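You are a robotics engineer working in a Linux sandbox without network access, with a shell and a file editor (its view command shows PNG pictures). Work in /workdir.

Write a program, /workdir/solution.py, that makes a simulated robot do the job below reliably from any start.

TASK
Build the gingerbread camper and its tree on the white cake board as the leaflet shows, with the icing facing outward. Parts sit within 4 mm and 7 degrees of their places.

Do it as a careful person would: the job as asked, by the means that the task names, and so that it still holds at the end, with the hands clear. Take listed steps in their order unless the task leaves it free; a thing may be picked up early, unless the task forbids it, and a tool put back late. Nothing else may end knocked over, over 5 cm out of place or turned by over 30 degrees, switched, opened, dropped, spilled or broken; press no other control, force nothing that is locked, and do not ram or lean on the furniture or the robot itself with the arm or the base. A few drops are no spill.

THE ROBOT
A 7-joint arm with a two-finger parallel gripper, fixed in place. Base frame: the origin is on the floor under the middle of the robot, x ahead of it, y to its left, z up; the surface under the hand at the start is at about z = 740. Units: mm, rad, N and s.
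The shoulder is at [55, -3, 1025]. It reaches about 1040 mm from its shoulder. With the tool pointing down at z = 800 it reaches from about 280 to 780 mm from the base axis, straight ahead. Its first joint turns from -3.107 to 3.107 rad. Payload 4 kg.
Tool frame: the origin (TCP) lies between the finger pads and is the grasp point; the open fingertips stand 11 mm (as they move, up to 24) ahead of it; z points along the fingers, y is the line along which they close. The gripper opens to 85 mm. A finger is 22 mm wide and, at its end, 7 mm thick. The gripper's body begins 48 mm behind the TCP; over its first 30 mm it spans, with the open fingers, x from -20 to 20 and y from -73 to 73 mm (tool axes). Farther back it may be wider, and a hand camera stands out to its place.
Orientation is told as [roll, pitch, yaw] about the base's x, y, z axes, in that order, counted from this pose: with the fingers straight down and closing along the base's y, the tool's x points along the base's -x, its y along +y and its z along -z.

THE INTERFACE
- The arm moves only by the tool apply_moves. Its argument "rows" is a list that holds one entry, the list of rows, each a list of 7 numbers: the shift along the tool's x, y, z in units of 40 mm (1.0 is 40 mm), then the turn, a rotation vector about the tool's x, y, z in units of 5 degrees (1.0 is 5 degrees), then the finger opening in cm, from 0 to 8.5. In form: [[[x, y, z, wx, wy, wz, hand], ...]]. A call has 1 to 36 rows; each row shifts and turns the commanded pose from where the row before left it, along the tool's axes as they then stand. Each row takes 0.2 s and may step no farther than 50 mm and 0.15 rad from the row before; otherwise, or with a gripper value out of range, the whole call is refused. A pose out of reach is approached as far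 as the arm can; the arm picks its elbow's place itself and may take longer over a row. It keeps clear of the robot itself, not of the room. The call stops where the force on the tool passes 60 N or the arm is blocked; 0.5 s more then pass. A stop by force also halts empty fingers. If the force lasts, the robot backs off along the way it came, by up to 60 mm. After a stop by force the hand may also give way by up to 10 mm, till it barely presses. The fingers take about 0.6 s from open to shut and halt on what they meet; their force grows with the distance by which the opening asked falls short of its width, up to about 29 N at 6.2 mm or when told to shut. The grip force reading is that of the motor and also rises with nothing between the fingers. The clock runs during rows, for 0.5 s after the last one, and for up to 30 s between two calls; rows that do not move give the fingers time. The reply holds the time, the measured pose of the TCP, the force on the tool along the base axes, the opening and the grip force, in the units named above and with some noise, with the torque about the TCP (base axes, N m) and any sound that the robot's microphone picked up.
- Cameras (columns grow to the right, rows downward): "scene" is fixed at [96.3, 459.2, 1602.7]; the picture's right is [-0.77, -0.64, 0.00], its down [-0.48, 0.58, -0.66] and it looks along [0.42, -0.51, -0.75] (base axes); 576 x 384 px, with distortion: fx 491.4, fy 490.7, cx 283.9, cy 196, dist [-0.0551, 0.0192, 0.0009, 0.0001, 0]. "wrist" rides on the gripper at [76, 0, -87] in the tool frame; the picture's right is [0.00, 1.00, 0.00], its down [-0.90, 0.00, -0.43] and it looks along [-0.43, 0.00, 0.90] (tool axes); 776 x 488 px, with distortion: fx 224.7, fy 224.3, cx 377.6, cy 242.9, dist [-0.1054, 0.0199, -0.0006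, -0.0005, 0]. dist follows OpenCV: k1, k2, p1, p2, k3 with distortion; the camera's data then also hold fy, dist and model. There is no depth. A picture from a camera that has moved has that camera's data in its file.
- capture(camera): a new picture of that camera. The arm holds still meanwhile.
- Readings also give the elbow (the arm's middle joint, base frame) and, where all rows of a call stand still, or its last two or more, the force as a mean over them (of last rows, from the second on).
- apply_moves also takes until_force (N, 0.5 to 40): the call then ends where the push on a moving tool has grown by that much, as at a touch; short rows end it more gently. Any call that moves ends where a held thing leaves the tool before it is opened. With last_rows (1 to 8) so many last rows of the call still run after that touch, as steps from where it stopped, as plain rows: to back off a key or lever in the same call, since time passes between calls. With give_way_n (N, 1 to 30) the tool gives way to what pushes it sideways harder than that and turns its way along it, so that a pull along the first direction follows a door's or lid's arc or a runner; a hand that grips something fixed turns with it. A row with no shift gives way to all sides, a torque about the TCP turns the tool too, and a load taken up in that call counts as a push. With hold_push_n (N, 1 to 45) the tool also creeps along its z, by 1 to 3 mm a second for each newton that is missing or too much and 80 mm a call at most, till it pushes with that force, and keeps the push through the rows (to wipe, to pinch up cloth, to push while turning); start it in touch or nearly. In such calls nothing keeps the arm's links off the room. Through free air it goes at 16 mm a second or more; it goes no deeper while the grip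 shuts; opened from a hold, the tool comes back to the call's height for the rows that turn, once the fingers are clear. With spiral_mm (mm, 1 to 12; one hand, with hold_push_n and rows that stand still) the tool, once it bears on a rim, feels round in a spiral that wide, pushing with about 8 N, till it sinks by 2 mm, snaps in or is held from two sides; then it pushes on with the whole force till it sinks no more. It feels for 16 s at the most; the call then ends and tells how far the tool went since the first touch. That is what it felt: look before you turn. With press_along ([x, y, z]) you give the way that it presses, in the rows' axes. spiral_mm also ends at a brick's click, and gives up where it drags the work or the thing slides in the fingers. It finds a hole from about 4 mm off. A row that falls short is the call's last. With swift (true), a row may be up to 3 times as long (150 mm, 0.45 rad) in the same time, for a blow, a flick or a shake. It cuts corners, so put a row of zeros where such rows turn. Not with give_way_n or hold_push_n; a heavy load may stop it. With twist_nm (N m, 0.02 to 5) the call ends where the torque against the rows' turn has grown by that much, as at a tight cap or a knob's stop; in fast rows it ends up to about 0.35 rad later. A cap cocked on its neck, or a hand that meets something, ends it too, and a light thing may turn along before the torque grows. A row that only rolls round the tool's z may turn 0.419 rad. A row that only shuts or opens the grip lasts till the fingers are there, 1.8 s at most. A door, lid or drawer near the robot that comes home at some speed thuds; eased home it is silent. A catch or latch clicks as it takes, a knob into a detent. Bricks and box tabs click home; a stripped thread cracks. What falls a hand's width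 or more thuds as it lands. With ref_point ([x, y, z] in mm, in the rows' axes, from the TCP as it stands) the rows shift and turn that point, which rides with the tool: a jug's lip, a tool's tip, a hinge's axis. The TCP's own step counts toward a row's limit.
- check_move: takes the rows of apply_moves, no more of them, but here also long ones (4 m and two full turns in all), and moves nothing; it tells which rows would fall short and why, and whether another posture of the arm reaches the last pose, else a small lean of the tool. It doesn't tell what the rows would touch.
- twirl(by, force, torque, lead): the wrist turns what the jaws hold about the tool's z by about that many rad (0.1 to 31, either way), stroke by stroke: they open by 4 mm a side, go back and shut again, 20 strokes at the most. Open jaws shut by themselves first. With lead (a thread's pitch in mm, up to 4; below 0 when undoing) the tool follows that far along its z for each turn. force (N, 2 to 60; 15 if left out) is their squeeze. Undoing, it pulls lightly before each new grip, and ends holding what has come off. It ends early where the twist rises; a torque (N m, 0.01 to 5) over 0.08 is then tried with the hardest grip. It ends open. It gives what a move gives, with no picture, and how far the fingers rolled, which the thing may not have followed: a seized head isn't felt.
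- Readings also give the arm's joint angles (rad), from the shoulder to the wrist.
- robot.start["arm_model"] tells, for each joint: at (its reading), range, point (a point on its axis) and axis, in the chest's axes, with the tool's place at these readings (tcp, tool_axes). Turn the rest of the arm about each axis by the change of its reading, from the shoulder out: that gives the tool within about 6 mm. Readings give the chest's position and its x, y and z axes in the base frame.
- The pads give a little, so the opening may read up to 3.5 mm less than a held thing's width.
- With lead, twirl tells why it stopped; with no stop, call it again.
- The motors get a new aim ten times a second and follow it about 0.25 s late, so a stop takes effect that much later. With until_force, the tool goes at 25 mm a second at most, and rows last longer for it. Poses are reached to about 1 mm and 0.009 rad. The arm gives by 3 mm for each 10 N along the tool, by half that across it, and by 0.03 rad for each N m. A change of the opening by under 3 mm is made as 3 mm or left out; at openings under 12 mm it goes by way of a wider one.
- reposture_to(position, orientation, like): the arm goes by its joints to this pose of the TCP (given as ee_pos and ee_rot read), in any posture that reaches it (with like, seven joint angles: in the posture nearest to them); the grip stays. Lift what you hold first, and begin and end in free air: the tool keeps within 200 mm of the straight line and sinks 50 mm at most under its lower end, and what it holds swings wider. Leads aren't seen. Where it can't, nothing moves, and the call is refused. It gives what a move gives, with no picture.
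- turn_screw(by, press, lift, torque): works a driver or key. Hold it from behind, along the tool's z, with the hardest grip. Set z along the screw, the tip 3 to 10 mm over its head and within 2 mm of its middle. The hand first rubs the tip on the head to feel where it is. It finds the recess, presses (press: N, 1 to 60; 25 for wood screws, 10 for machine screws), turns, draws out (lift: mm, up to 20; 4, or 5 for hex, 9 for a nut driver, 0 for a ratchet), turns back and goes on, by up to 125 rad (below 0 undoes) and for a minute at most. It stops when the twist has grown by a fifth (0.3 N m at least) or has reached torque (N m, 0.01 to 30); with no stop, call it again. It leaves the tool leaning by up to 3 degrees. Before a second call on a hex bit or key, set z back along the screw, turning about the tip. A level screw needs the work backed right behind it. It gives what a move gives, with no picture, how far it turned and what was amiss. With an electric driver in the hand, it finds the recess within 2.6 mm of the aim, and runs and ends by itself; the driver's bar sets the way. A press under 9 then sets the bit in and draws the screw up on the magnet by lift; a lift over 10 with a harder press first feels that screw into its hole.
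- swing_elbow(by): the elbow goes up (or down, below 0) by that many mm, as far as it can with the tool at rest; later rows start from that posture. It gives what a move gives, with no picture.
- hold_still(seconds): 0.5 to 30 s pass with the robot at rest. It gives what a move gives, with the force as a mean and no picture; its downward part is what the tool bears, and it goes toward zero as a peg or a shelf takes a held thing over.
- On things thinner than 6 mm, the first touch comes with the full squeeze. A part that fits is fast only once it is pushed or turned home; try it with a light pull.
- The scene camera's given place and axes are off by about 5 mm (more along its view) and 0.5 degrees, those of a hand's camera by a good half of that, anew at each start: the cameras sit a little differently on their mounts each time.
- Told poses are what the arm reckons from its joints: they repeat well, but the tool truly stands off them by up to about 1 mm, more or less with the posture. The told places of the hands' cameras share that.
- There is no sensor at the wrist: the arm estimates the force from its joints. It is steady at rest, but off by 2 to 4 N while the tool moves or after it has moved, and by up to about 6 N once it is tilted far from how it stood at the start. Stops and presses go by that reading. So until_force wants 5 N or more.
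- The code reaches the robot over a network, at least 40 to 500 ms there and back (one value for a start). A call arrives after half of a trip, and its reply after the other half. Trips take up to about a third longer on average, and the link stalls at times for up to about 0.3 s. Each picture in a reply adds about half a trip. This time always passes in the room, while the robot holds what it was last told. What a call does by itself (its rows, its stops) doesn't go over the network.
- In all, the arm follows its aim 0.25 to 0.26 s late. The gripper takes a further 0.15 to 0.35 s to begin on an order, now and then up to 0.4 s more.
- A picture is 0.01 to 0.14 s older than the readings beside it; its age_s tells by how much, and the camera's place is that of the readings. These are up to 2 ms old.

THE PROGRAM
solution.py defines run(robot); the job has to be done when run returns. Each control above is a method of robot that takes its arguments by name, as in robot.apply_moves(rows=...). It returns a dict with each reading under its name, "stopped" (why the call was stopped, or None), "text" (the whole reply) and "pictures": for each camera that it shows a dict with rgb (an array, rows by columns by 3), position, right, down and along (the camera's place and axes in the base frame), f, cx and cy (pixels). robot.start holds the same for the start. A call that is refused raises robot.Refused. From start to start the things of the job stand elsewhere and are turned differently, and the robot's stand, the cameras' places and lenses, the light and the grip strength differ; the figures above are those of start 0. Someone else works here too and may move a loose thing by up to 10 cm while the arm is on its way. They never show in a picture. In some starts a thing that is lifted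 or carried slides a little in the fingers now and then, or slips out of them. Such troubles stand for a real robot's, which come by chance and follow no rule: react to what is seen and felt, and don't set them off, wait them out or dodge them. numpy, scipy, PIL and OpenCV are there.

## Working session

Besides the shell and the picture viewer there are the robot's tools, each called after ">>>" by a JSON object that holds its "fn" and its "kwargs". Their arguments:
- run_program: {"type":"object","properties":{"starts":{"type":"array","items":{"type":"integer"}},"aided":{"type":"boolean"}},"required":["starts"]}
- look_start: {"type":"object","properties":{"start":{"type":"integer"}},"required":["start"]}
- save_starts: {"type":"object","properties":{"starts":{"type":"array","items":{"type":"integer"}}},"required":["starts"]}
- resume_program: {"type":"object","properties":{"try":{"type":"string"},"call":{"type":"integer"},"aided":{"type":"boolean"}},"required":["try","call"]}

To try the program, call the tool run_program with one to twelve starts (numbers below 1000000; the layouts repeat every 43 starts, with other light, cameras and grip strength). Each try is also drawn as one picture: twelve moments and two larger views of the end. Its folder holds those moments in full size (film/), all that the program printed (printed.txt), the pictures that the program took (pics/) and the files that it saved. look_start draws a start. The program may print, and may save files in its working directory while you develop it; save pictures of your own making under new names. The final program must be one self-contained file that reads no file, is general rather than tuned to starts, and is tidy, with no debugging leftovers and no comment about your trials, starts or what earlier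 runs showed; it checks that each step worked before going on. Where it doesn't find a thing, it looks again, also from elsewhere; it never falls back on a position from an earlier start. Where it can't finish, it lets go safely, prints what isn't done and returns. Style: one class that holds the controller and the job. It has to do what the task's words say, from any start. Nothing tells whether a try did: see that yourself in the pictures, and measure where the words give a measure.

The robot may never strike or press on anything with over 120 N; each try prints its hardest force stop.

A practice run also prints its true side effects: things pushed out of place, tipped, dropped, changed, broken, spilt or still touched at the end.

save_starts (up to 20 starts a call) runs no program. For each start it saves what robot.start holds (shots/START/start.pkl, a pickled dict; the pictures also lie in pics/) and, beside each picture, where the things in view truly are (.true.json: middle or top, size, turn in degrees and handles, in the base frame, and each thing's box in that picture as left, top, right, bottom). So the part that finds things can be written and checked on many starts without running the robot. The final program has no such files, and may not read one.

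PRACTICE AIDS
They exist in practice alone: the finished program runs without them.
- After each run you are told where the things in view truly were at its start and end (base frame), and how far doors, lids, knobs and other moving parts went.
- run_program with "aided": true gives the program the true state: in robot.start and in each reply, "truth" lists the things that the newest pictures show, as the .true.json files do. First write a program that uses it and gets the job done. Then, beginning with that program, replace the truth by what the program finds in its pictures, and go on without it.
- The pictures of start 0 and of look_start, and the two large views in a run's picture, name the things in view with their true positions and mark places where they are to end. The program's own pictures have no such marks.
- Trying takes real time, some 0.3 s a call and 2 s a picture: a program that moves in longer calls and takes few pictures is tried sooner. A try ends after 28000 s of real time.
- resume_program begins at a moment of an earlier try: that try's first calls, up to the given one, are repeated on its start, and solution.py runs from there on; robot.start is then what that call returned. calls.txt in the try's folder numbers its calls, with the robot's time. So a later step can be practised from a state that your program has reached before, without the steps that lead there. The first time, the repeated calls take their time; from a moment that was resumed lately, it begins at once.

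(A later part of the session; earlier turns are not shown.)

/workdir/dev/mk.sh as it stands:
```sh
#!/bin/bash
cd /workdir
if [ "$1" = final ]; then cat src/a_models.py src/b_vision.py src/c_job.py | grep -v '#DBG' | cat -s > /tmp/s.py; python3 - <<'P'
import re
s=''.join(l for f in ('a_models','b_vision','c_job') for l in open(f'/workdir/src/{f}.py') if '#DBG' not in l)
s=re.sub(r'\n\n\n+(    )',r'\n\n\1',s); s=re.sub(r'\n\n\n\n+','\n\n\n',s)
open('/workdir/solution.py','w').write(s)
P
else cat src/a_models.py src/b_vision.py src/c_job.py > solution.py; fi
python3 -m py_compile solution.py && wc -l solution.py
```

```bash
cd /workdir; cat src/c_job.py
```

```text
def log(*words): print(*words, file=open("log.txt", "a"))  #DBG

BOARD, LARGE, SMALL, ROOF, HAND = "cake board", "large holder", "small holder", "roof", "hand"
CLEAR_LEVEL = TABLE + 152.0
WORK_AREA = [np.array([x, y]) for x in (100.0, 600.0) for y in (-750.0, -250.0, 250.0)]
LEVEL_TOOL = np.diag([-1.0, 1.0, -1.0])

# The leaflet's steps in their order: name, shape, where it waits, where it goes, and the turns
# about the upright that leave it as good.
STEPS = [
    ("first wheel", "wheel", (SMALL, pose(-46, -10, 8.5)), (BOARD, pose(-59, 52.5, 8.5, 180)), (0, 180)),
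    ("second wheel", "wheel", (SMALL, pose(46, -10, 8.5)), (BOARD, pose(-59, -52.5, 8.5)), (0, 180)),
    ("rear wall", "end wall", (LARGE, pose(48, 75)), (BOARD, pose(-99, 0, 0, -90)), (0,)),
    ("front wall", "end wall", (LARGE, pose(-48, 75)), (BOARD, pose(25, 0, 0, 90)), (0,)),
    ("window side", "window side", (LARGE, pose(yaw=180)), (BOARD, pose(-37, 37, 0, 180)), (0,)),
    ("door side", "door side", (LARGE, pose(0, -75)), (BOARD, pose(-37, -37)), (0,)),
    (ROOF, "roof", (None, None), (BOARD, pose(-37, 0, 82)), (0,)),
    *[(f"{colour} gumdrop", f"{colour} gumdrop", (SMALL, pose(x, -55)), (ROOF, pose(*RINGS[colour], 7)),
       tuple(range(0, 360, 30))) for colour, x in (("yellow", 0), ("green", -55), ("red", 55))],
    ("forked tree", "forked tree", (SMALL, pose(-46, 45)), (BOARD, pose(93, 0)), (0, 180)),
    ("pointed tree", "pointed tree", (SMALL, pose(46, 45, -13)), (BOARD, pose(93, 0, 0, 90)), (0, 180)),
]

# For each sort of part: its width between the fingers, the fingertips' height on it, how far at
# most under its width the fingers are sent, the grip force to reach, and how deep it goes into its place.
HOLDS = {"wheel": (44, -6, 1.3, 2.0, 13), "wall": (7, 43, 0.97, 2.2, 12), "side": (7, 59, 0.97, 2.2, 12),
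         "roof": (26, 8.6, 2.2, 3.4, 9), "gumdrop": (16.4, 6.5, 0.85, 1.6, 4),
         "forked": (7, 42, 0.97, 2.0, 12), "pointed": (7, 74, 0.97, 2.0, 72)}

# The headings and pitches from which the hand may take a part; walls, sides and trees are plates.
APPROACHES = {"roof": ((0, 180, 90, 270), (0, 10, 20, 30, 38, 46, 54)), "wheel": ((90, 270), (0, 10, 20, 30)),
              "gumdrop": (range(0, 360, 30), (0,)), "plate": ((0, 180), (0, 10, 20, 30))}

# The tops that a loose gumdrop may lie on: their height and half sizes.
TOPS = {ROOF: (7, (73, 50)), SMALL: (0, (90, 75)), LARGE: (0, (95, 100)), BOARD: (0, (140, 85))}


def hand_boxes(opening):
    """Boxes (low and high corners, with y taken without its sign) that hold the hand, camera and wrist."""
    inner, tip = opening / 2, fingertip(opening)
    boxes = [((-11, inner, tip - 38), (11, inner + 8, tip)), ((-14, inner, tip - 45), (14, inner + 24, tip - 30)),
             ((-38, 0, tip - 125), (38, 45, tip - 75)), ((-47, 0, -340), (47, 47, tip - 125)),
             ((30, 0, -125), (103, 25, -70)), ((0, 0, -180), (88, 48, -130))]
    for back, part in ((45, 0.0), (55, 0.25), (65, 0.5), (75, 0.75), (85, 1.0)):
        width = (1 - part) * (inner + 34) + part * (66 + opening / 12)
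        boxes.append(((-20, inner, tip - back - 10 - 15 * part), (20, width, tip - back)))
    return np.array(boxes, float)


def wrap(angle):
    return (angle + np.pi) % (2 * np.pi) - np.pi


class CamperBuilder:
    """Finds the kit, then fetches and seats its parts in the leaflet's order."""

    def __init__(self, robot):
        self.robot = robot
        self.reply = robot.start
        self.bias, self.pose_pairs = np.zeros(3), []
        self.aim = self.tool()
        self.opening = min(85.0, float(robot.start["grip_width"]))
        self.correction, self.headroom = np.eye(4), 0.0
        joints = np.array(robot.start["arm_model"]["point"], float)
        self.shoulder = np.r_[joints[0, :2], joints[1, 2]] + robot.start["chest position"]
        self.arm_length = np.linalg.norm(joints[3] - joints[1]) + np.linalg.norm(joints[5] - joints[3])
        self.hand_length = np.linalg.norm(robot.start["arm_model"]["tcp"] - joints[5])
        self.things = {name: SimpleNamespace(name=name, kind=kind, shape=SHAPES[kind], host=None, seat=None)
                       for name, kind in ((BOARD, "board"), (LARGE, LARGE), (SMALL, SMALL))}
        for name, kind, (host, seat), (goal_host, goal), turns in STEPS:
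            sort = next(word for word in kind.split() if word in HOLDS)
            width, grip_level, squeeze, firmness, entry = HOLDS[sort]
            self.things[name] = SimpleNamespace(
                name=name, kind=kind, sort=sort, shape=SHAPES[kind], host=host, seat=seat, home=seat, source=None,
                goal_host=goal_host, goals=[goal @ pose(yaw=turn) for turn in turns], width=width,
                grip_level=grip_level, squeeze=squeeze, firmness=firmness, entry=entry, done=False)
        self.parts = [self.things[step[0]] for step in STEPS]

    # ---- moving the arm

    def tool(self):
        result = pose(*(self.reply["ee_pos"] + self.bias))
        result[:3, :3] = Rotation.from_euler("xyz", self.reply["ee_rot"]).as_matrix() @ LEVEL_TOOL
        return result

    def stretch(self, tool):
        """How much longer than the straight arm the way from the shoulder to the wrist is."""
        return np.linalg.norm(tool[:3, 3] - self.hand_length * tool[:3, 2] - self.shoulder) - self.arm_length

    def eased(self, tool):
        """The pose, leaned outward just enough to be well within reach."""
        outward = (tool[:3, 3] - self.shoulder) * (1, 1, 0)
        lean = Rotation.from_rotvec(np.cross(outward, UP) / np.linalg.norm(outward), degrees=True).as_matrix()
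        tool = tool.copy()
        for _ in range(60):
            if self.stretch(tool) < -12:
                break
            tool[:3, :3] = lean @ tool[:3, :3]
        return tool

    def polar(self, tool):
        """Radius, bearing, height, the camera side's heading from the outward way, and the lean."""
        offset = tool[:3, 3] - self.shoulder
        bearing = np.arctan2(offset[1], offset[0])
        axis = np.cross(-UP, tool[:3, 2])
        lean = axis * np.arccos(np.clip(-tool[2, 2], -1, 1)) / (np.linalg.norm(axis) + 1e-12)
        level = Rotation.from_rotvec(-lean).as_matrix() @ tool[:3, :3]
        heading = wrap(np.arctan2(level[1, 0], level[0, 0]) - bearing)
        lean = Rotation.from_euler("z", -bearing).apply(lean)
        return np.array([np.hypot(*offset[:2]), bearing, tool[2, 3], heading, *lean[:2]])

    def from_polar(self, values):
        radius, bearing, height, heading, *lean = values
        return (pose(*self.shoulder[:2], height, np.degrees(bearing))
                @ nudge([radius, 0, 0, *np.degrees(lean), 0]) @ pose(yaw=np.degrees(heading), roll=180))

    def follow(self, path, **options):
        """Sends a path of near poses as rows; tells why it stopped early, if it did."""
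        while path:
            batch, path = path[:36], path[36:]
            steps = [difference(*pair) for pair in zip([self.aim] + batch, batch)]
            rows = [[*(step[:3] / 40).tolist(), *(step[3:] / 5).tolist(), self.opening / 10] for step in steps]
            self.reply, self.aim = self.robot.apply_moves(rows=[rows], **options), batch[-1]
            lag, stopped = difference(self.aim, self.tool()), self.reply["stopped"]
            if "heard" in self.reply["text"]: log("   HEARD", [l for l in self.reply["text"].split("\n") if "heard" in l], self.reply["t"])  #DBG
            if stopped:
                log("   stopped:", self.reply["stopped"], lag.round(1), self.reply["wrist_force"], self.reply["finger_force"])  #DBG
                self.aim = self.tool()
                if "left the tool" not in stopped or not self.holding():
                    return stopped
                nearest = int(np.argmin([np.linalg.norm(difference(self.aim, target)) for target in batch]))
                path = self.straight(self.aim, batch[nearest], 20.0) + batch[nearest + 1:] + path
            elif np.linalg.norm(np.array(steps)[:, :3], axis=1).sum() > 40:
                if np.linalg.norm(lag[:3]) > 3.5: log("   lag", lag.round(1), [l for l in self.reply["text"].split("\n") if "reach" in l], self.reply["joint angles"])  #DBG
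                self.aim = self.aim @ nudge(0.6 * lag)
        return None

    def straight(self, start, target, stride, turn=6.0):
        step = difference(start, target)
        count = max(1, int(np.ceil(max(np.linalg.norm(step[:3]) / stride, np.linalg.norm(step[3:]) / turn))))
        return [start @ nudge(step * k / count) for k in range(1, count + 1)]

    def line(self, target, stride=25.0, **options):
        return self.follow(self.straight(self.aim, target, stride), **options)

    def settle(self, target):
        """Brings the measured pose onto the target."""
        for _ in range(3):
            error = difference(self.tool(), target)
            if np.linalg.norm(error[:3]) < 0.45 and np.linalg.norm(error[3:]) < 0.3:
                break
            wanted = self.aim @ nudge(0.8 * error)
            self.line(wanted, 4.0)
            self.aim = self.aim @ nudge(0.5 * difference(self.aim, target))

    def clear_height(self):
        """The TCP height at which the hand and what it holds pass over everything."""
        hang = fingertip(0)
        for thing in self.riders(HAND):
            hang = max(hang, -(moved(thing.seat, thing.shape.corners) @ self.aim[2, :3]).min())
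        return CLEAR_LEVEL + self.headroom + hang

    def swing(self, stops, **options):
        """Goes on through these polar poses, round the robot rather than across it."""
        path = [self.aim]
        for first, last in zip(stops, stops[1:]):
            span = np.abs(last - first) / (30, 30 / max(first[0], last[0]), 30, 0.12, 0.08, 0.08)
            count = int(np.ceil(max(np.linalg.norm(span[:3]), span[3] + abs(last[1] - first[1]) / 0.12, *span[4:])))
            for values in np.linspace(first, last, count + 1)[1:]:
                path += self.straight(path[-1], self.eased(self.from_polar(values)), 40.0, 8.0)
        return self.follow(path[1:] or path, **options)

    def travel(self, target):
        """Up, across above everything, and gently down; true if it arrived. The wrist never turns through its stop."""
        here, there = self.polar(self.aim), self.polar(target)
        here[3] += 2 * np.pi * np.round((self.reply["joint angles"][6] - here[3]) / (2 * np.pi))
        if np.linalg.norm(target[:2, 3] - self.aim[:2, 3]) > 12 or abs(here[3] - there[3]) > 0.1:
            stops = [here] + [np.r_[stop[:2], max(stop[2], self.clear_height()), stop[3:]] for stop in (here, there)]
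            if abs(here[1] - there[1]) > 0.35 and here[0] + there[0] > 1200:
                stops.insert(2, np.r_[600, (stops[1][1:] + stops[2][1:]) / 2])
            if self.swing(stops):
                self.headroom += 40
                if self.headroom > 80:
                    raise RuntimeError("something is in the arm's way")
                return False
            if abs(self.reply["joint angles"][2]) > 0.9:
                self.reply = self.robot.swing_elbow(by=200)
            here = stops[-1]
            if np.allclose(here, there):
                return True
        lowering = there[2] < min(here[2], self.clear_height()) - 2
        return not self.swing([here, there], **({"until_force": 12} if lowering else {}))

    def rise(self):
        """Draws the hand straight up, clear of everything."""
        self.travel(shifted(self.aim, max(0.0, self.clear_height() - self.aim[2, 3]) * UP))

    def set_fingers(self, opening):
        self.opening = opening
        self.follow([self.aim])

    def grips_with(self, force):
        """Whether the fingers squeeze this hard; a reading close to it is averaged with further ones."""
        readings = [self.reply["finger_force"]]
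        while len(readings) < 4 and abs(np.mean(readings) - force) < 0.7 / len(readings):
            self.reply = self.robot.hold_still(seconds=0.5)
            readings.append(self.reply["finger_force"])
        return np.mean(readings) > force

    def holding(self):
        return self.grips_with(0.6)

    def grip(self, part, width):
        """Closes onto a part a little further each time, since a full squeeze would crack or dent it."""
        wide, asked = self.opening, width - 0.45
        for attempt in range(12):
            self.set_fingers(asked)
            gap = self.reply["grip_width"]
            log(f"   grip asked {asked:.2f} gap {gap} force {self.reply['finger_force']}", self.reply["wrist_force"])  #DBG
            if self.grips_with(part.firmness * max(0.68, 1 - 0.06 * attempt)):
                return True
            self.set_fingers(wide - 0.13 * (attempt % 4))
            # A gumdrop's width depends on where it is touched, so the fingers feel their way to it.
            felt = part.sort == "gumdrop"
            if attempt > 1 and gap < part.width - (3.0 if felt else 0.8):
                break
            asked = (gap if felt else width) - part.squeeze * min(1.0, 0.82 + 0.06 * attempt)
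        return False

    # ---- what is where

    def where(self, name, tool=None):
        """The pose of a thing, of the hand, or of the table for no name; None while it is not known."""
        if name is None:
            return np.eye(4)
        if name == HAND:
            return self.tool() if tool is None else tool
        thing = self.things[name]
        host = self.where(thing.host, tool)
        return None if host is None or thing.seat is None else host @ thing.seat

    def put(self, part, host, frame):
        part.host, part.seat = host, np.linalg.inv(self.where(host)) @ frame

    def ground_of(self, name):
        """The thing on the table that carries this one."""
        while name is not None and self.things[name].host is not None:
            name = self.things[name].host
        return name

    def level_of(self, name):
        """The height of a thing's top, or of the table for no name."""
        return TABLE if name is None else self.where(name)[2, 3] + TOPS[name][0]

    def support_under(self, origin, ray, height):
        """Where a ray passes this high over the first top under it, and the thing with that top."""
        for name in (*TOPS, None):
            point = origin + ray * (self.level_of(name) + height - origin[2]) / ray[2]
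            if name is None or (np.abs(moved(np.linalg.inv(self.where(name)), point)[:2]) < TOPS[name][1]).all():
                return point, name

    def riders(self, name):
        direct = [thing for thing in self.things.values() if thing.host == name]
        return direct + [rider for thing in direct for rider in self.riders(thing.name)]

    def known(self):
        return [thing for thing in self.things.values() if self.where(thing.name) is not None]

    def clearance(self, tool, opening, spared):
        """The least gap between the hand at this pose and the kit, but for the spared things."""
        points = np.vstack([moved(self.where(thing.name), thing.shape.points[::3])
< truncated lines 273-585 >
...25), choice)
                                  for choice, goal in enumerate(goals))
            ways.append(SimpleNamespace(cost=taking + putting + pitch / 8 + lengthwise, host=host, goal=goals[choice],
                                        grasp=grasp, approach=leaned[lean], width=part.width + 8 * lengthwise))
            ways[-1].note = f"heading {heading} pitch {pitch} lean {lean} goal {choice}"  #DBG
        return min(ways, key=lambda way: way.cost)

    def plan_return(self, part):
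        """A way to set a stray gumdrop on its waiting place, so near upright that it rights itself there."""
        start = self.where(part.name)
        centre, tilt = moved(start, GUMDROP_MIDDLE * UP), tilt_of(start)
        room = centre[2] - self.level_of(part.host) - (5.5 if part.host == ROOF else 1.5)
        ways = []
        for heading, first in product(range(0, 360, 180 if tilt > 1 else 30), range(-15, 56, 5 if tilt > 1 else 15)):
            # The tool's pitch when it takes and when it puts, and how far a fingertip's corner then dips.
            pitches = np.array([first, np.clip(first + np.cos(np.radians(heading)) * tilt, -15, 55)])
            sines, cosines = np.sin(np.radians(pitches)), np.cos(np.radians(pitches))
            ahead = 5 * np.sign(pitches.sum())
            dips = 11 * np.abs(sines) - ahead * sines
            cover = min(5.0, (room - dips[0]) / cosines[0])
            tool = (pose(*centre, bearing_of(start[:, 2]) + heading) @ pose(pitch=-first, roll=180)
                    @ pose(ahead, 0, cover - fingertip(part.width)))
            grasp, left = np.linalg.inv(start) @ tool, tilt - np.ptp(pitches)
            height = max(GUMDROP_MIDDLE * np.cos(np.radians(left)) + 9 * np.sin(np.radians(left)),
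                         cover * cosines[1] + dips[1]) + 1
            goals = [part.home @ pose(z=height, yaw=turn, pitch=left) @ pose(z=-GUMDROP_MIDDLE)
                     for turn in range(0, 360, 30)]
            putting, choice = min((self.awkwardness(part, self.where(SMALL) @ goal @ grasp, 25), choice)
                                  for choice, goal in enumerate(goals))
            cost = (self.awkwardness(part, tool, 18) + putting + left / 4 + 2 * max(0, left - 30)
                    + 10 * max(0, 3.5 - cover) + np.abs(pitches).sum() / 20)
            ways.append(SimpleNamespace(cost=cost, host=SMALL, goal=goals[choice], grasp=grasp, approach=grasp,
                                        width=18.4))
            ways[-1].note = f"NOTE return heading {heading} pitches {pitches} cover {cover:.1f} left {left:.0f} height {height:.1f}"  #DBG
        return min(ways, key=lambda way: way.cost)

    def next_way(self, part):
        """Straight to its place, unless a stray gumdrop or a far roof has to be gripped anew on a holder."""
        if part.sort == "gumdrop" and (tilt_of(part.seat) > 1 or part.host == ROOF):
            return self.plan_return(part)
        way = self.plan(part, part.goal_host, part.goals)
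        gap = self.clearance(self.where(part.name) @ way.grasp, way.width + 14, [part.name])
        if part.sort == "gumdrop" and gap < 3:
            return self.plan_return(part)
        if part.sort == "roof" and part.host is None and way.cost > 5:
            return self.plan(part, LARGE, [pose(yaw=turn) for turn in range(0, 360, 20)])
        return way

    # ---- the job

    def rise_of(self, part):
        """How far the hand rises from its grasp until the fingertips are well over the part."""
        return part.shape.corners[:, 2].max() - part.grip_level + 22

    def way_down(self, target, rises):
        """The heights over a target at which the hand stops to look, beginning above everything."""
        clear = self.clear_height() - target[2, 3]
        return [clear, *rises] if clear > rises[0] + 20 else rises

    def reach_for(self, part, way):
        """Brings the open fingers round a part; false if it has moved or something was in the way."""
        self.opening = way.width + 14
        planned = self.where(part.name)
        for rise in self.way_down(planned @ way.approach, [self.rise_of(part)]):
            arrived = self.travel(self.eased(shifted(planned @ way.approach, rise * UP)))
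            if not (arrived and self.sight(self.look(), part)
                    and np.abs(difference(planned, self.where(part.name))).max() < 2.5):
                return False
        target = self.where(part.name) @ way.approach
        if self.line(shifted(target, 18 * UP), 6.0, until_force=10) or self.line(target, 4.0, until_force=10):
            return False
        self.settle(target)
        fit = self.refit([self.look()], part.name, [0, 1], [2, 2], [5, 3, 2])
        if fit.area > 150:
            aside = fit.values @ way.grasp[:2, 1]
            if fit.colour < 0.3 or abs(aside) > 2.5:
                return False
            target = target @ pose(y=aside)
        if abs(difference(self.tool(), target)[1]) > 0.6:
            self.settle(target)
        log("   aside", difference(self.tool(), target).round(2))  #DBG
        return True

    def pick(self, part, way):
        """Takes a part and lifts it a little; false if it was not there or did not come along."""
        if self.reach_for(part, way) and self.grip(part, way.width):
            miss = difference(self.tool(), self.where(part.name) @ way.approach)
            log("   closed", self.reply["grip_width"], self.reply["finger_force"], self.reply["wrist_force"], miss.round(2))  #DBG
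            part.source = part.host, part.seat
            part.host, part.seat = HAND, nudge(miss * (1, 0, 1, 0, 0, 0)) @ np.linalg.inv(way.grasp)
            self.line(shifted(self.aim, 18 * UP), 3.0)
            log("   lifted", self.reply["grip_width"], self.reply["finger_force"], self.reply["wrist_force"])  #DBG
            if self.still_held(part):
                # A roof that has slid hangs by the very top of its chimney, so it is set back and taken anew.
                if part.sort == "roof" and self.measure_held(self.look(), part) > 4:
                    self.set_down(part, *part.source)
                return part.host == HAND
        self.line(self.eased(shifted(self.aim, self.rise_of(part) * UP)), 8.0)
        return False

    def still_held(self, part):
        """Whether the part is still between the fingers; if not, it will be looked for where it was taken."""
        if not self.holding():
            log("   LOST")  #DBG
            part.host, part.seat = part.source
            self.set_fingers(self.opening + 14)
        return part.host == HAND

    def measure_held(self, view, part):
        """Updates how the roof or an upright gumdrop hangs in the fingers, and tells how far it has slid."""
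        if part.sort == "roof":
            fit = self.refit([view], ROOF, [0, 1, 2, 4, 5], [3, 0.5, 3, 4, 0.5], [8, 5, 3, 2], pivot=pose(z=15))
        else:
            fit = self.refit([view], part.name, [0, 1], [1, 1], [4, 3, 2])
        if fit.share < 0.6:
            return 0.0
        slide = np.linalg.norm(difference(part.seat, fit.seat)[:3])
        part.seat = fit.seat
        return slide

    def carry(self, part, host, goal):
        """Brings the held part just over its goal; false if it slipped out or the goal has moved."""
        # A side wall comes down a little outside, so that it does not brush the end walls.
        side = part.sort == "side"
        goal = goal @ pose(y=-2.5 * side)
        for rise in self.way_down(self.where(host) @ goal @ np.linalg.inv(part.seat),
                                  [90 if side else part.entry + 25, part.entry + 4]):
            planned = self.where(host) @ goal
            arrived = self.travel(shifted(planned @ np.linalg.inv(part.seat), rise * UP))
            view = self.look()
            if not self.still_held(part):
                return False
            if ROOF in (part.name, host):
                self.measure_held(view, part)
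            if not (self.track(view, host) and arrived
                    and np.abs(difference(planned, self.where(host) @ goal)).max() < 2.5):
                self.recheck(host)
                return False
        return True

    def set_down(self, part, host, goal):
        """Lowers the held part from just over its goal and lets go of it; false if it stuck on the way."""
        target = self.where(host) @ goal @ np.linalg.inv(part.seat)
        above = shifted(target, (part.entry + 3) * UP)
        self.line(above, 2.0)
        self.settle(above)
        if not self.line(target, 1.5, until_force=12):
            self.settle(target)
        elif self.tool()[2, 3] > target[2, 3] + part.entry / 2:
            self.line(above, 3.0)
            return False
        log("   seated", (self.tool()[:3, 3] - target[:3, 3]).round(2), self.reply["wrist_force"], self.reply["grip_width"], self.reply["finger_force"])  #DBG
        self.set_fingers(self.reply["grip_width"] + 14)
        part.host, part.seat = host, goal
        self.line(self.eased(shifted(target, self.rise_of(part) * UP)), 8.0)
        return True

    def place(self, part, host, goal):
        """Takes the held part to a goal and leaves it there; false if that has to be tried again."""
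        return self.carry(part, host, goal) and self.set_down(part, host, goal)

    def at_goal(self, part):
        if part.host != part.goal_host:
            return False
        if part.sort == "gumdrop":
            return tilt_of(part.seat) < 1 and np.linalg.norm(part.seat[:3, 3] - part.goals[0][:3, 3]) < 3
        errors = np.array([difference(goal, part.seat) for goal in part.goals]).reshape(-1, 2, 3)
        return (np.linalg.norm(errors, axis=2) < (4, 6)).all(axis=1).any()

    def sits_in_ring(self, part):
        """Whether a gumdrop stands on the floor of its ring; one that is caught on the rim stands higher."""
        if self.at_goal(part):
            views = self.look_round(part, (120, 45, -45, -120))
            fit = self.refit(views, ROOF, [0, 1, 5], [2, 2, 2], [4, 3, 2])
            if fit.share > 0.5:
                self.things[ROOF].seat = fit.seat
                level = self.refit(views, ROOF, [2], [2], [3, 2]).values[0]
                fit = self.refit(views, part.name, [0, 1, 2], [3, 3, 3], [6, 4, 3, 2])
                log(f"   ring height {fit.values[2] - level:.2f} share {fit.share:.2f}", "NOTE" if fit.values[2] - level > 0.4 else "")  #DBG
                if fit.colour > 0.6 and fit.share > 0.5 and np.linalg.norm(fit.values[:2]) < 2.5:
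                    return fit.values[2] - level < 0.8
        self.locate(part)
        return False

    def inspect(self, part):
        """Whether a part that was let go sits in its place; if not, where it is instead is noted."""
        if part.sort == "gumdrop":
            return self.sits_in_ring(part) or (self.at_goal(part) and self.sits_in_ring(part))
        fit = self.refit([self.look()], part.name, range(6), [3] * 6, [6, 4, 3, 2])
        if fit.colour < 0.45 or fit.share < 0.6 or np.abs(fit.values).max() > 3:
            log("   NOTE second look")  #DBG
            self.recheck(part.host)
            views = [self.look_from(self.where(part.name)[:2, 3], 300, turn) for turn in (90, 0, -90)]
            fit = self.refit(views, part.name, range(6), [5] * 6, [10, 6, 4, 3, 2])
            if fit.colour < 0.4 or fit.share < 0.45:
                raise RuntimeError(f"the {part.name} does not stand where it was put")
            seat, part.seat = part.seat, fit.seat
            if self.at_goal(part):
                part.seat = seat
        return self.at_goal(part)

    def install(self, part):
        """Takes one step of the leaflet, and tries again until the part is seen in its place."""
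        for _ in range(10):
            if part.host != HAND:
                way = self.next_way(part)
                log(f"   plan {part.name}: cost {way.cost:.1f} {way.host} {way.note}")  #DBG
                if not self.pick(part, way):
                    log("   PICK FAILED")  #DBG
                    self.locate(part)
                    continue
            if self.place(part, way.host, way.goal):
                if self.inspect(part):
                    part.done = True
                    return
            elif part.host != HAND:
                self.locate(part)
        raise RuntimeError(f"the {part.name} could not be seated")

    def review(self):
        """Looks the work over from three sides; a part that shows out of its place is no longer done."""
        for _ in range(3):
            views = [self.look_from(self.where(BOARD)[:2, 3], 330, turn) for turn in (120, 0, -120)]
            if all(self.track(view, BOARD) for view in views):
                break
            self.recheck(BOARD)
        for part in self.parts:
            fit = self.refit(views, part.name, [0, 1, 2], [2, 2, 2], [4, 3, 2])
            if fit.area > 500 and min(fit.colour, fit.share) < 0.4:
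                log("   NOTE review doubts", part.name)  #DBG
                part.done = False
                if part.sort != "gumdrop":
                    raise RuntimeError(f"the {part.name} no longer shows in its place")
                part.done = self.inspect(part)

    def let_go(self):
        """Puts a held part back, or else sets it down gently, and takes the hand out of the way."""
        for part in self.riders(HAND):
            with suppress(RuntimeError):
                self.place(part, *part.source)
            if part.host == HAND:
                hang = self.clear_height() - CLEAR_LEVEL - self.headroom
                self.line(shifted(self.aim, (TABLE + hang - self.aim[2, 3]) * UP), 2.0, until_force=6)
                self.set_fingers(self.opening + 14)
                part.host, part.seat = None, None
        self.rise()

    def find_kit(self):
        scene = make_view(self.robot.start["pictures"]["scene"])
        for name in (BOARD, LARGE, SMALL, ROOF):
            guess, merit = self.search(scene, name, WORK_AREA, 260)
            self.find(name, guess[:2, 3] if merit > 0.2 else None)
            if name == BOARD:
                self.calibrate()

    def build(self):
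        try:
            self.find_kit()
            for _ in range(3):
                waiting = [part for part in self.parts if not part.done]
                for part in waiting:
                    log("STEP", part.name, self.reply["t"])  #DBG
                    self.install(part)
                if waiting:
                    log("STEP review 0")  #DBG
                    self.review()
        except (RuntimeError, self.robot.Refused) as trouble:
            log("GAVE UP", trouble)  #DBG
            print(f"Stopped: {trouble}.")
            with suppress(RuntimeError, self.robot.Refused):
                self.let_go()
        missing = [part.name for part in self.parts if not part.done]
        print(f"Not done: {', '.join(missing)}." if missing else "The camper and its tree are built.")


def run(robot):
    CamperBuilder(robot).build()
```

```bash
cd /workdir; sed -n 270,590p src/c_job.py
```

```text
    def clearance(self, tool, opening, spared):
        """The least gap between the hand at this pose and the kit, but for the spared things."""
        points = np.vstack([moved(self.where(thing.name), thing.shape.points[::3])
                            for thing in self.known() if thing.name not in spared])
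        points = moved(np.linalg.inv(tool), points[points[:, 2] > tool[2, 3] - 12])
        points[:, 1] = np.abs(points[:, 1])
        return min(np.linalg.norm(np.maximum(np.maximum(low - points, points - high), 0), axis=1).min(initial=99)
                   for low, high in hand_boxes(opening))

    # ---- seeing

    def match_readings(self, camera):
        """Tells the camera's told place on the tool apart from the steady offset of the TCP's reading."""
        self.pose_pairs.append((shifted(self.tool(), -self.bias), camera))
        tools, cameras = np.array(self.pose_pairs).transpose(1, 0, 2, 3)
        prior = np.c_[np.zeros((3, 3)), 0.3 * np.eye(3)]
        terms = np.vstack([np.c_[tool[:3, :3], np.eye(3)] for tool in tools] + [prior])
        values = np.linalg.lstsq(terms, np.r_[(cameras - tools)[:, :3, 3].ravel(), 0, 0, 0], rcond=None)[0]
        mount, self.bias = pose(*values[:3]), values[3:]
        mount[:3, :3] = Rotation.from_matrix((np.linalg.inv(tools) @ cameras)[:, :3, :3]).mean().as_matrix()
        return mount

    def look(self):
        reply = self.robot.capture(camera="wrist")
        picture = reply["pictures"]["wrist"]
        self.truth = reply.get("truth")  #DBG
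        view = make_view(picture, self.correction)
        view.tool = view.told @ np.linalg.inv(self.match_readings(view.told))
        view.blinds = [(make_shape(hand_faces(self.reply["grip_width"])), view.tool)]
        self.dump(view, picture)  #DBG
        return view

    def dump(self, view, picture):  #DBG
        import pickle, sys  #DBG
        self.count = getattr(self, "count", 0) + 1  #DBG
        state = {n: (t.host, t.seat) for n, t in self.things.items()}  #DBG
        view.number = self.count  #DBG
        picture = {**picture, "rgb": cv2.imencode(".png", picture["rgb"])[1]}  #DBG
        pickle.dump(dict(picture=picture, reply={k: v for k, v in self.reply.items() if k != "pictures"}, truth=self.truth, state=state, correction=self.correction, tool=view.tool, bias=self.bias, by=next(n for n in (sys._getframe(k).f_code.co_name for k in (3, 4, 5)) if n not in ('look', '<listcomp>') and n != "look_from")), open(f"v{self.count:03d}.pkl", "wb"))  #DBG

    def refit(self, views, name, freedom, spread, reaches, pivot=None):
        """Fits a thing, with what rides on it, along some of the pivot's six freedoms; nothing is changed."""
        known = self.known()
        group = [name] + [rider.name for rider in self.riders(name)]
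        chosen = [k for k, thing in enumerate(known) if thing.name in group]
        start = self.things[name].seat
        pivot = start if pivot is None else pivot
        offset = np.linalg.inv(pivot) @ start

        def seat_for(values):
            step = np.zeros(6)
            step[freedom] = values
            return pivot @ nudge(step) @ offset

        def arrange(values, view):
            self.things[name].seat = seat_for(values)
            bodies = [(thing.shape, self.where(thing.name, view.tool)) for thing in known]
            self.things[name].seat = start
            return view.camera, bodies

        fit = fit_edges(views, arrange, chosen, spread, reaches)
        fit.seat = seat_for(fit.values)
        colours, areas = np.array([agreement(view, arrange(fit.values, view)[1], chosen) for view in views]).T
        fit.area = areas.sum()
        fit.colour = colours @ areas / max(1, fit.area)
        log(f"   v{getattr(views[-1], 'number', 0)} fit {name}: {fit.values.round(2)} +-{fit.doubt.round(2)} share {fit.share:.2f} n {fit.count} colour {fit.colour:.2f} area {areas.sum():.0f} least {fit.least_share:.2f}")  #DBG
        return fit

    def search(self, view, name, centres, radius):
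        """The best pose for a thing on the table around these centres, and how well it fits."""
        level = TABLE if name == ROOF else TABLE + BASE_HEIGHT
        bodies = [(self.things[name].shape, np.eye(4))]
        bodies += [(rider.shape, rider.seat) for rider in self.things.values() if rider.host == name]
        view = copy(view)
        view.blinds = view.blinds + [(held.shape, self.where(held.name, view.tool)) for held in self.riders(HAND)]
        found = [item for centre in centres for item in sweep(view, bodies, level, centre, radius)]
        best, best_merit = None, 0.0
        for _, guess in sorted(found, key=lambda item: -item[0])[:8]:
            def arrange(values, view, guess=guess):
                frame = guess @ pose(values[0], values[1], 0, values[2])
                return view.camera, [(shape, frame @ seat) for shape, seat in bodies]

            reaches = [5, 3, 2] if view.tool is None else [8, 5, 3, 2]
            fit = fit_edges([view], arrange, range(len(bodies)), [20, 20, 10], reaches)
            arranged = arrange(fit.values, view)[1]
            merit = fit.share * agreement(view, arranged, range(len(bodies)))[0] * min(1.0, fit.count / 150)
            if merit > best_merit:
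                best, best_merit = arranged[0][1], merit
        log(f"   search {name}: {None if best is None else difference(np.eye(4), best).round(1)} merit {best_merit:.2f}")  #DBG
        return best, best_merit

    def heading_at(self, spot, turn):
        """The yaw of a tool over the spot whose camera side is turned this far from the outward way."""
        return bearing_of(spot[:2] - self.shoulder[:2]) + turn

    def look_from(self, spot, height, turn):
        """A picture with the camera this high over the table, nearly above the spot."""
        tool = pose(*spot[:2], TABLE + height, self.heading_at(spot, turn), roll=180) @ pose(-60, 0, 87)
        if self.riders(HAND):
            tool[2, 3] = max(tool[2, 3], self.clear_height())
        for _ in range(3):
            if np.linalg.norm(tool[:2, 3] - self.shoulder[:2]) < 740:
                tool[:2, 3] += 0.5 * (spot[:2] - moved(self.eased(tool), [60, 0, -87])[:2])
        self.travel(self.eased(tool))
        return self.look()

    def find(self, name, hint=None):
        """Finds a thing that stands on the table: near the hint, by the scene camera, then all over."""
        def spots():
            if hint is not None:
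                yield hint[:2], 300, 90
            guess, merit = self.search(make_view(self.robot.capture(camera="scene")["pictures"]["scene"]),
                                       name, WORK_AREA, 260)
            if merit > 0.2:
                yield guess[:2, 3], 300, -90
                yield guess[:2, 3], 380, 90
            for bearing in np.radians([-45, -75, -15, 15, -100, 45]):
                yield self.shoulder[:2] + 560 * np.array([np.cos(bearing), np.sin(bearing)]), 420, 90

        self.things[name].seat = None
        for spot, height, turn in spots():
            for _ in range(2):
                guess, merit = self.search(self.look_from(spot, height, turn), name, [spot], 0.7 * height)
                if merit < 0.25:
                    break
                if name == ROOF and merit < 0.6 and self.find_fallen_roof(guess):
                    return
                if merit > 0.35 and np.linalg.norm(guess[:2, 3] - spot) < 110:
                    self.put(self.things[name], None, guess)
                    return
                spot, height = guess[:2, 3], 300
        raise RuntimeError(f"the {name} was not found")

    def find_fallen_roof(self, guess):
        """Fits the roof in all six freedoms round a guess, since it may lie on or lean against something."""
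        views, fits = [self.look_from(guess[:2, 3], 330, turn) for turn in (90, 0, -90)], []
        for yaw in (0, 180):
            self.put(self.things[ROOF], None, guess @ pose(0, 0, 15, yaw))
            fits.append(self.refit(views, ROOF, range(6), [15] * 6, [16, 12, 8, 5, 3, 2]))
        fit = max(fits, key=lambda fit: fit.share * fit.colour)
        self.things[ROOF].seat = fit.seat if min(fit.share, fit.colour) > 0.6 else None
        return self.things[ROOF].seat is not None

    def track(self, view, name):
        """Updates a thing, and all that it stands on, from a picture; false if one is not near its known place."""
        if name is None:
            return True
        if not self.track(view, self.things[name].host):
            return False
        fit = self.refit([view], name, [0, 1, 5], [10, 10, 5], [8, 5, 3, 2])
        if name == LARGE and fit.area < 500 and self.things[ROOF].host == HAND:
            return True  # The roof in the hand hides the holder that it is to rest on for a moment.
        if fit.share < 0.5 or fit.least_share < 0.2 or fit.colour < 0.3 or fit.count < 30:
            return False
        if fit.doubt.max() > 0.35:
            if np.abs(fit.values).max() > 3:
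                return False
            fit = self.refit([view], name, [0, 1, 5], [0.5, 0.5, 0.2], [3, 2])
        self.things[name].seat = fit.seat
        return True

    def recheck(self, name):
        """Confirms where the thing on the table that carries this one stands, or finds it anew."""
        ground = self.ground_of(name)
        if ground is not None:
            spot = self.where(ground)[:2, 3]
            if not self.track(self.look_from(spot, 300, 90), ground):
                self.find(ground, spot)

    def sight(self, view, part):
        """Updates a part and what it stands on from a picture; false if it is not near its known place."""
        if part.sort == "roof":
            return self.track(view, ROOF)
        if not self.track(view, part.host):
            return False
        if part.sort != "gumdrop" or tilt_of(part.seat) > 1:
            return self.refit([view], part.name, [0, 1], [1, 1], [3, 2]).colour > 0.4
        fit = self.refit([view], part.name, [0, 1], [3, 3], [6, 4, 3, 2])
        if fit.colour > 0.6:
            part.seat = fit.seat
        return fit.colour > 0.6

    def spot_gumdrop(self, views, part):
        """Looks among the blobs of its colour for a gumdrop that all views show at one place, unlike a printed one."""
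        view, colour = views[0], COLOUR_INDEX[part.kind.split()[0]]
        mask = (likeness(view).argmax(axis=0) == colour) & (likeness(view)[colour] > 0.55)
        _, _, stats, centres = cv2.connectedComponentsWithStats(mask.astype(np.uint8))
        eye, best = view.camera[:3, 3], (0.55, part.host, part.seat)
        for area, (column, row) in zip(stats[1:, cv2.CC_STAT_AREA], centres[1:].round().astype(int)):
            ray = view.camera[:3, :3] @ pixel_rays(view)[row, column]
            if area < 20 or ray[2] > -0.3:
                continue
            point, host = self.support_under(eye, ray, 10)
            if not 0.3 < area / (17 * view.matrix[0, 0] / ((point - eye) @ view.camera[:3, 2])) ** 2 < 2.5:
                continue
            self.put(part, host, pose(*(point - 10 * UP)))
            fit = self.refit([view], part.name, [0, 1], [4, 4], [4, 3, 2])
            part.seat = fit.seat
            colours = [self.refit([other], part.name, [0, 1], [2, 2], [3, 2]).colour for other in views[1:]]
            merit = min(fit.colour, *colours) * (0.7 + 0.3 * fit.share)
            if merit > best[0]:
                best = merit, host, fit.seat
        merit, part.host, part.seat = best
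        return merit > 0.55

    def shows_whole(self, view, part):
        """Whether neither the hand nor another part stands between the camera and this part."""
        bare = copy(view)
        bare.blinds = []
        others = [thing for thing in self.known() if thing.name not in (part.name, part.host)]
        bodies = [(thing.shape, self.where(thing.name)) for thing in [part] + others]
        return agreement(view, bodies, [0])[1] > 0.93 * agreement(bare, bodies[:1], [0])[1]

    def look_round(self, part, turns):
        """Slanting pictures of a gumdrop from these sides, from as near as the kit allows."""
        centre, views = moved(self.where(part.name), GUMDROP_MIDDLE * UP), []
        for turn in turns:
            for height in range(100, 220, 20):
                tool = self.eased(pose(*centre, self.heading_at(centre, turn)) @ pose(0.9 * height, 0, height)
                                  @ pose(pitch=25, roll=180) @ pose(-76, 0, 87))
                if self.clearance(shifted(tool, -25 * UP), self.opening, []) > 10:
                    break
            self.travel(tool)
            views.append(self.look())
        return views

    def survey(self, part):
        """Tells from views all round how a gumdrop stands, leans or lies; false if they disagree."""
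        views = self.look_round(part, (135, 80, 25, -25, -80, -135))
        fit = self.refit(views, part.name, [0, 1, 2], [3, 3, 3], [6, 4, 3, 2])
        if fit.share > 0.8 and fit.colour > 0.6 and fit.count > 60 and abs(fit.values[2]) < 0.8:
            log("   NOTE upright")  #DBG
            part.seat = part.seat @ pose(*fit.values[:2])
            return True
        centre, floor = moved(self.where(part.name), GUMDROP_MIDDLE * UP), self.level_of(part.host)
        colour = part.kind.split()[0]
        blobs = [(view, silhouette(view, colour, centre)) for view in views if self.shows_whole(view, part)]
        blobs = [(view, blob) for view, blob in blobs if blob is not None]
        if len(blobs) < 3:
            return False
        middle, misfit = fit_silhouettes(blobs, part.shape, centre, floor)
        log("   NOTE survey", middle[:3, 3].round(1), f"tilt {tilt_of(middle):.0f} toward {bearing_of(middle[:, 2]):.0f} misfit {misfit:.2f}")  #DBG
        if misfit > 1.5:
            return False
        if tilt_of(middle) < 7:
            self.put(part, part.host, pose(*middle[:2, 3], floor))
        else:
            self.put(part, part.host, pose(*middle[:3, 3], bearing_of(middle[:, 2]), tilt_of(middle))
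                     @ pose(z=-GUMDROP_MIDDLE))
        return True

    def locate_gumdrop(self, part):
        """Looks for a gumdrop round its last place, then round the holders and the board."""
        self.recheck(part.host)
        for name, turn in product((part.name, SMALL, BOARD, LARGE), (90, -60)):
            views = [self.look_from(self.where(name)[:2, 3], height, turn) for height in (280, 400)]
            if self.spot_gumdrop(views, part) and self.survey(part):
                return
        raise RuntimeError(f"the {part.name} was not found")

    def locate(self, part):
        """Looks for a part that is not where it was, from several places."""
        if part.sort == "gumdrop":
            return self.locate_gumdrop(part)
        self.recheck(part.name)
        last = self.where(part.name)[:2, 3]
        for height, turn in ((280, 90), (280, -60), (400, 0)):
            if self.sight(self.look_from(last, height, turn), part):
                return
        if part.sort != "roof":
            raise RuntimeError(f"the {part.name} was not found")
        self.find(ROOF, last)

    def calibrate(self):
        """Finds the wrist camera's true place on its mount from views of the board at several turns."""
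        board = self.things[BOARD]

        def arrange(values, view):
            return view.told @ nudge(values[:6]), [(board.shape, board.seat @ pose(*values[6:8], 0, values[8]))]

        for _ in range(3):
            views = [self.look_from(moved(board.seat, [along, 0, 0]), height, turn) for along, height, turn in
                     ((0, 270, 135), (-50, 240, 60), (40, 240, -10), (-40, 240, -75), (20, 260, -140))]
            fit = fit_edges(views, arrange, [0], [4, 4, 5, 0.5, 0.5, 0.5, 15, 15, 5], [16, 12, 8, 5, 3, 2, 2])
            log("calibration", fit.values.round(2), fit.doubt.round(2), fit.share)  #DBG
            if fit.share > 0.9:
                self.correction, board.seat = nudge(fit.values[:6]), arrange(fit.values, views[0])[1][0][1]
                return
            self.find(BOARD, board.seat[:2, 3])
        raise RuntimeError("the wrist camera could not be calibrated on the board")

    # ---- planning

    def awkwardness(self, part, tool, rise):
        """A cost for working on the part with the tool at this pose and up to rise above it."""
        stretch = max(self.stretch(tool), self.stretch(shifted(tool, rise * UP)))
        cramp = max(0, -400 - self.stretch(tool))
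        gap = self.clearance(tool, part.width + 14, [part.name])
        turn = abs(self.polar(tool)[3])
        return (0.3 * cramp + 5 * max(0, cramp - 50) + 0.5 * max(0, stretch + 16) + 20 * max(0, stretch + 5)
                + 3 * max(0, 6 - gap) + 30 * (gap < 1) + 0.2 * turn + 40 * max(0, turn - 2.5))

    def plan(self, part, host, goals):
        """The cheapest way to take an upright part to one of these goals on the host."""
        roof = part.sort == "roof"
        headings, pitches = APPROACHES.get(part.sort, APPROACHES["plate"])
        start, foot, ways = self.where(part.name), part.shape.corners[:, 2].min() + 5, []
        for heading, pitch in product(headings, pitches):
            dip, lengthwise = 11 * np.sin(np.radians(pitch)), roof and heading % 180 != 0
            hold = (pose(dip * roof, 0, part.grip_level + dip - foot)
                    @ pose(pitch=-pitch, roll=180) @ pose(z=-fingertip(part.width)))
            # To reach farther the hand leans about the part's foot: a plate can tilt in its groove, but not shift.
            leaned = {lean: pose(z=foot, yaw=heading, roll=lean) @ hold for lean in (0, -1.5, 1.5, -3, 3)}
            taking, lean = min((self.awkwardness(part, start @ leaned[lean], 18) + lean ** 2, lean) for lean in leaned)
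            grasp = leaned[0]
            putting, choice = min((self.awkwardness(part, self.where(host) @ goal @ grasp, 25), choice)
                                  for choice, goal in enumerate(goals))
            ways.append(SimpleNamespace(cost=taking + putting + pitch / 8 + lengthwise, host=host, goal=goals[choice],
                                        grasp=grasp, approach=leaned[lean], width=part.width + 8 * lengthwise))
            ways[-1].note = f"heading {heading} pitch {pitch} lean {lean} goal {choice}"  #DBG
        return min(ways, key=lambda way: way.cost)
```

View /workdir/runs/052_start23/film.png

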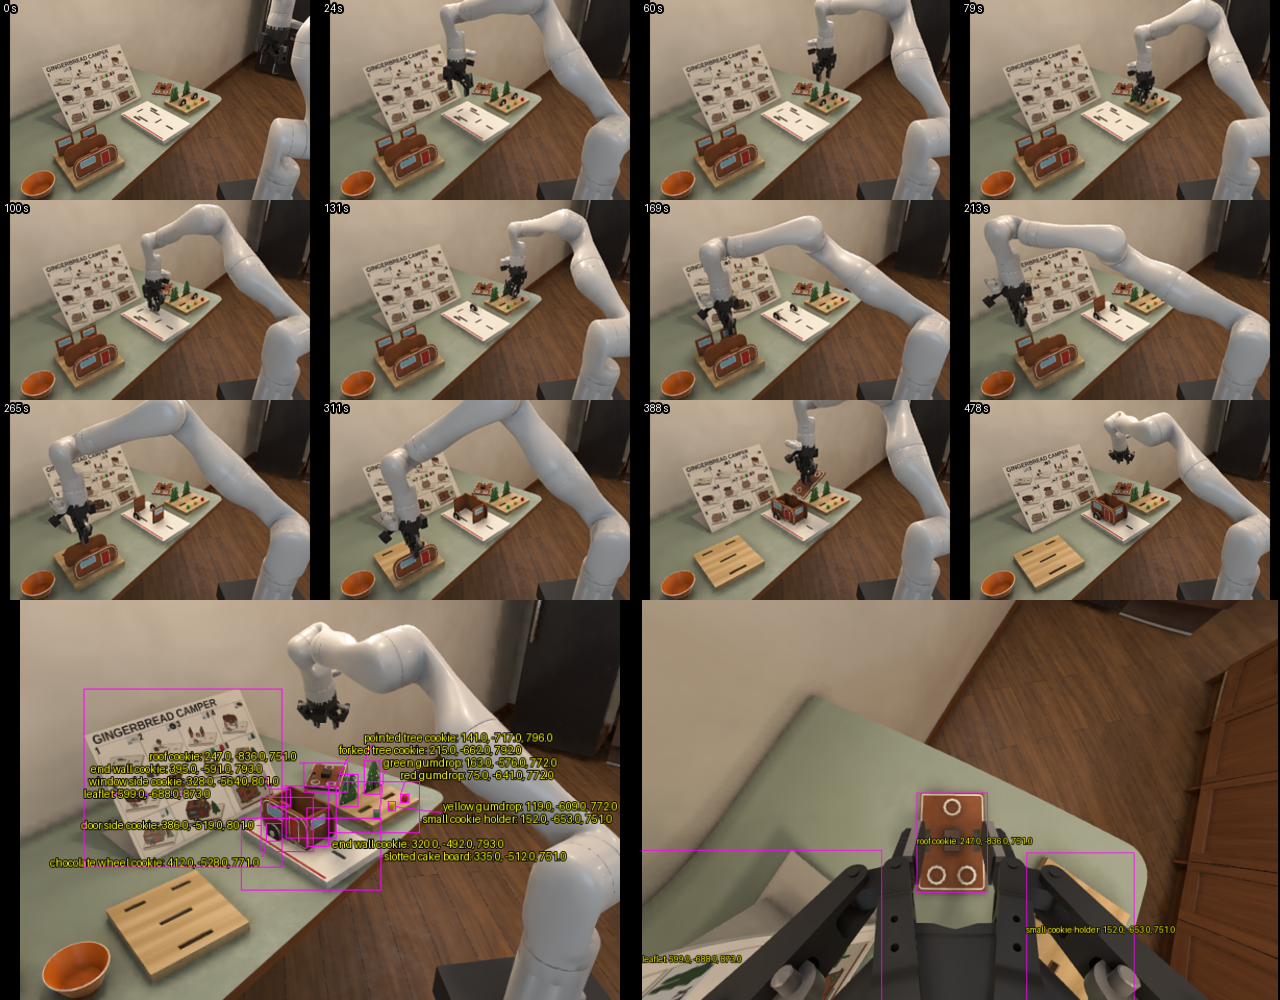

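```bash
cd /workdir; ls runs/052_start23 runs/052_start23/pics | head -40; sed -n 150,235p runs/052_start23/calls.txt; dev/mk.sh
```

```text
runs/052_start23:
calls.txt
film
film.png
pics
printed.txt
solution.py

runs/052_start23/pics:
000_scene.json
000_scene.png
000_wrist.json
000_wrist.png
003_wrist.json
003_wrist.png
005_wrist.json
005_wrist.png
009_wrist.json
009_wrist.png
013_wrist.json
013_wrist.png
017_wrist.json
017_wrist.png
021_wrist.json
021_wrist.png
025_wrist.json
025_wrist.png
028_wrist.json
028_wrist.png
030_wrist.json
030_wrist.png
033_wrist.json
033_wrist.png
035_wrist.json
035_wrist.png
042_wrist.json
042_wrist.png
052_wrist.json
052_wrist.png
055_wrist.json
150 266.6 s apply_moves
151 266.9 s capture
152 268.5 s apply_moves
153 269.7 s hold_still
154 271.6 s apply_moves
155 276.1 s apply_moves
156 276.3 s capture
157 279.6 s apply_moves
158 279.7 s capture
159 283.7 s apply_moves
160 283.9 s capture
161 285.5 s apply_moves
162 286.4 s apply_moves
163 287.3 s apply_moves
164 288.2 s apply_moves
165 290.9 s apply_moves
166 291.8 s apply_moves
167 292.7 s apply_moves
168 293.6 s apply_moves
169 294.9 s apply_moves
170 297.0 s apply_moves
171 297.2 s capture
172 301.5 s apply_moves
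173 302.9 s apply_moves
174 303.1 s capture
175 305.6 s apply_moves
176 307.2 s apply_moves
177 307.5 s capture
178 309.1 s apply_moves
179 310.3 s hold_still
180 311.5 s hold_still
181 313.4 s apply_moves
182 317.7 s apply_moves
183 317.9 s capture
184 321.2 s apply_moves
185 321.4 s capture
186 325.3 s apply_moves
187 325.6 s capture
188 327.0 s apply_moves
189 327.9 s apply_moves
190 328.8 s apply_moves
191 329.8 s apply_moves
192 332.5 s apply_moves
193 333.4 s apply_moves
194 334.3 s apply_moves
195 335.3 s apply_moves
196 336.6 s apply_moves
197 338.7 s apply_moves
198 338.9 s capture
199 343.1 s apply_moves
200 343.3 s capture
201 348.5 s apply_moves
202 348.7 s capture
203 350.4 s apply_moves
204 352.1 s apply_moves
205 353.0 s apply_moves
206 353.9 s apply_moves
207 354.9 s apply_moves
208 355.1 s capture
209 356.7 s apply_moves
210 358.0 s apply_moves
211 359.3 s apply_moves
212 361.3 s apply_moves
213 361.5 s capture
214 365.9 s apply_moves
215 367.2 s apply_moves
216 367.4 s capture
217 371.4 s apply_moves
218 371.6 s capture
219 375.7 s apply_moves
220 375.9 s capture
221 379.7 s apply_moves
222 379.9 s capture
223 383.9 s apply_moves
224 384.2 s capture
225 388.1 s apply_moves
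226 388.3 s capture
227 392.3 s apply_moves
228 392.5 s capture
229 396.4 s apply_moves
230 396.6 s capture
231 400.7 s apply_moves
232 400.9 s capture
233 404.8 s apply_moves
234 405.0 s capture
235 409.2 s apply_moves
1416 solution.py
```

```bash
cd /workdir; python -c "
from PIL import Image
import glob
fs=sorted(glob.glob('runs/052_start23/pics/*wrist.png'))
sel=[f for f in fs if 208<=int(f.split('/')[-1][:3])<=222]
print(sel)
ims=[Image.open(f) for f in sel[:6]]
W,H=ims[0].size
o=Image.new('RGB',(W*2,H*3))
for k,i in enumerate(ims): o.paste(i,((k%2)*W,(k//2)*H))
o.save('tmp/a.png')"
```

```text
['runs/052_start23/pics/210_wrist.png', 'runs/052_start23/pics/217_wrist.png', 'runs/052_start23/pics/219_wrist.png', 'runs/052_start23/pics/221_wrist.png']
```

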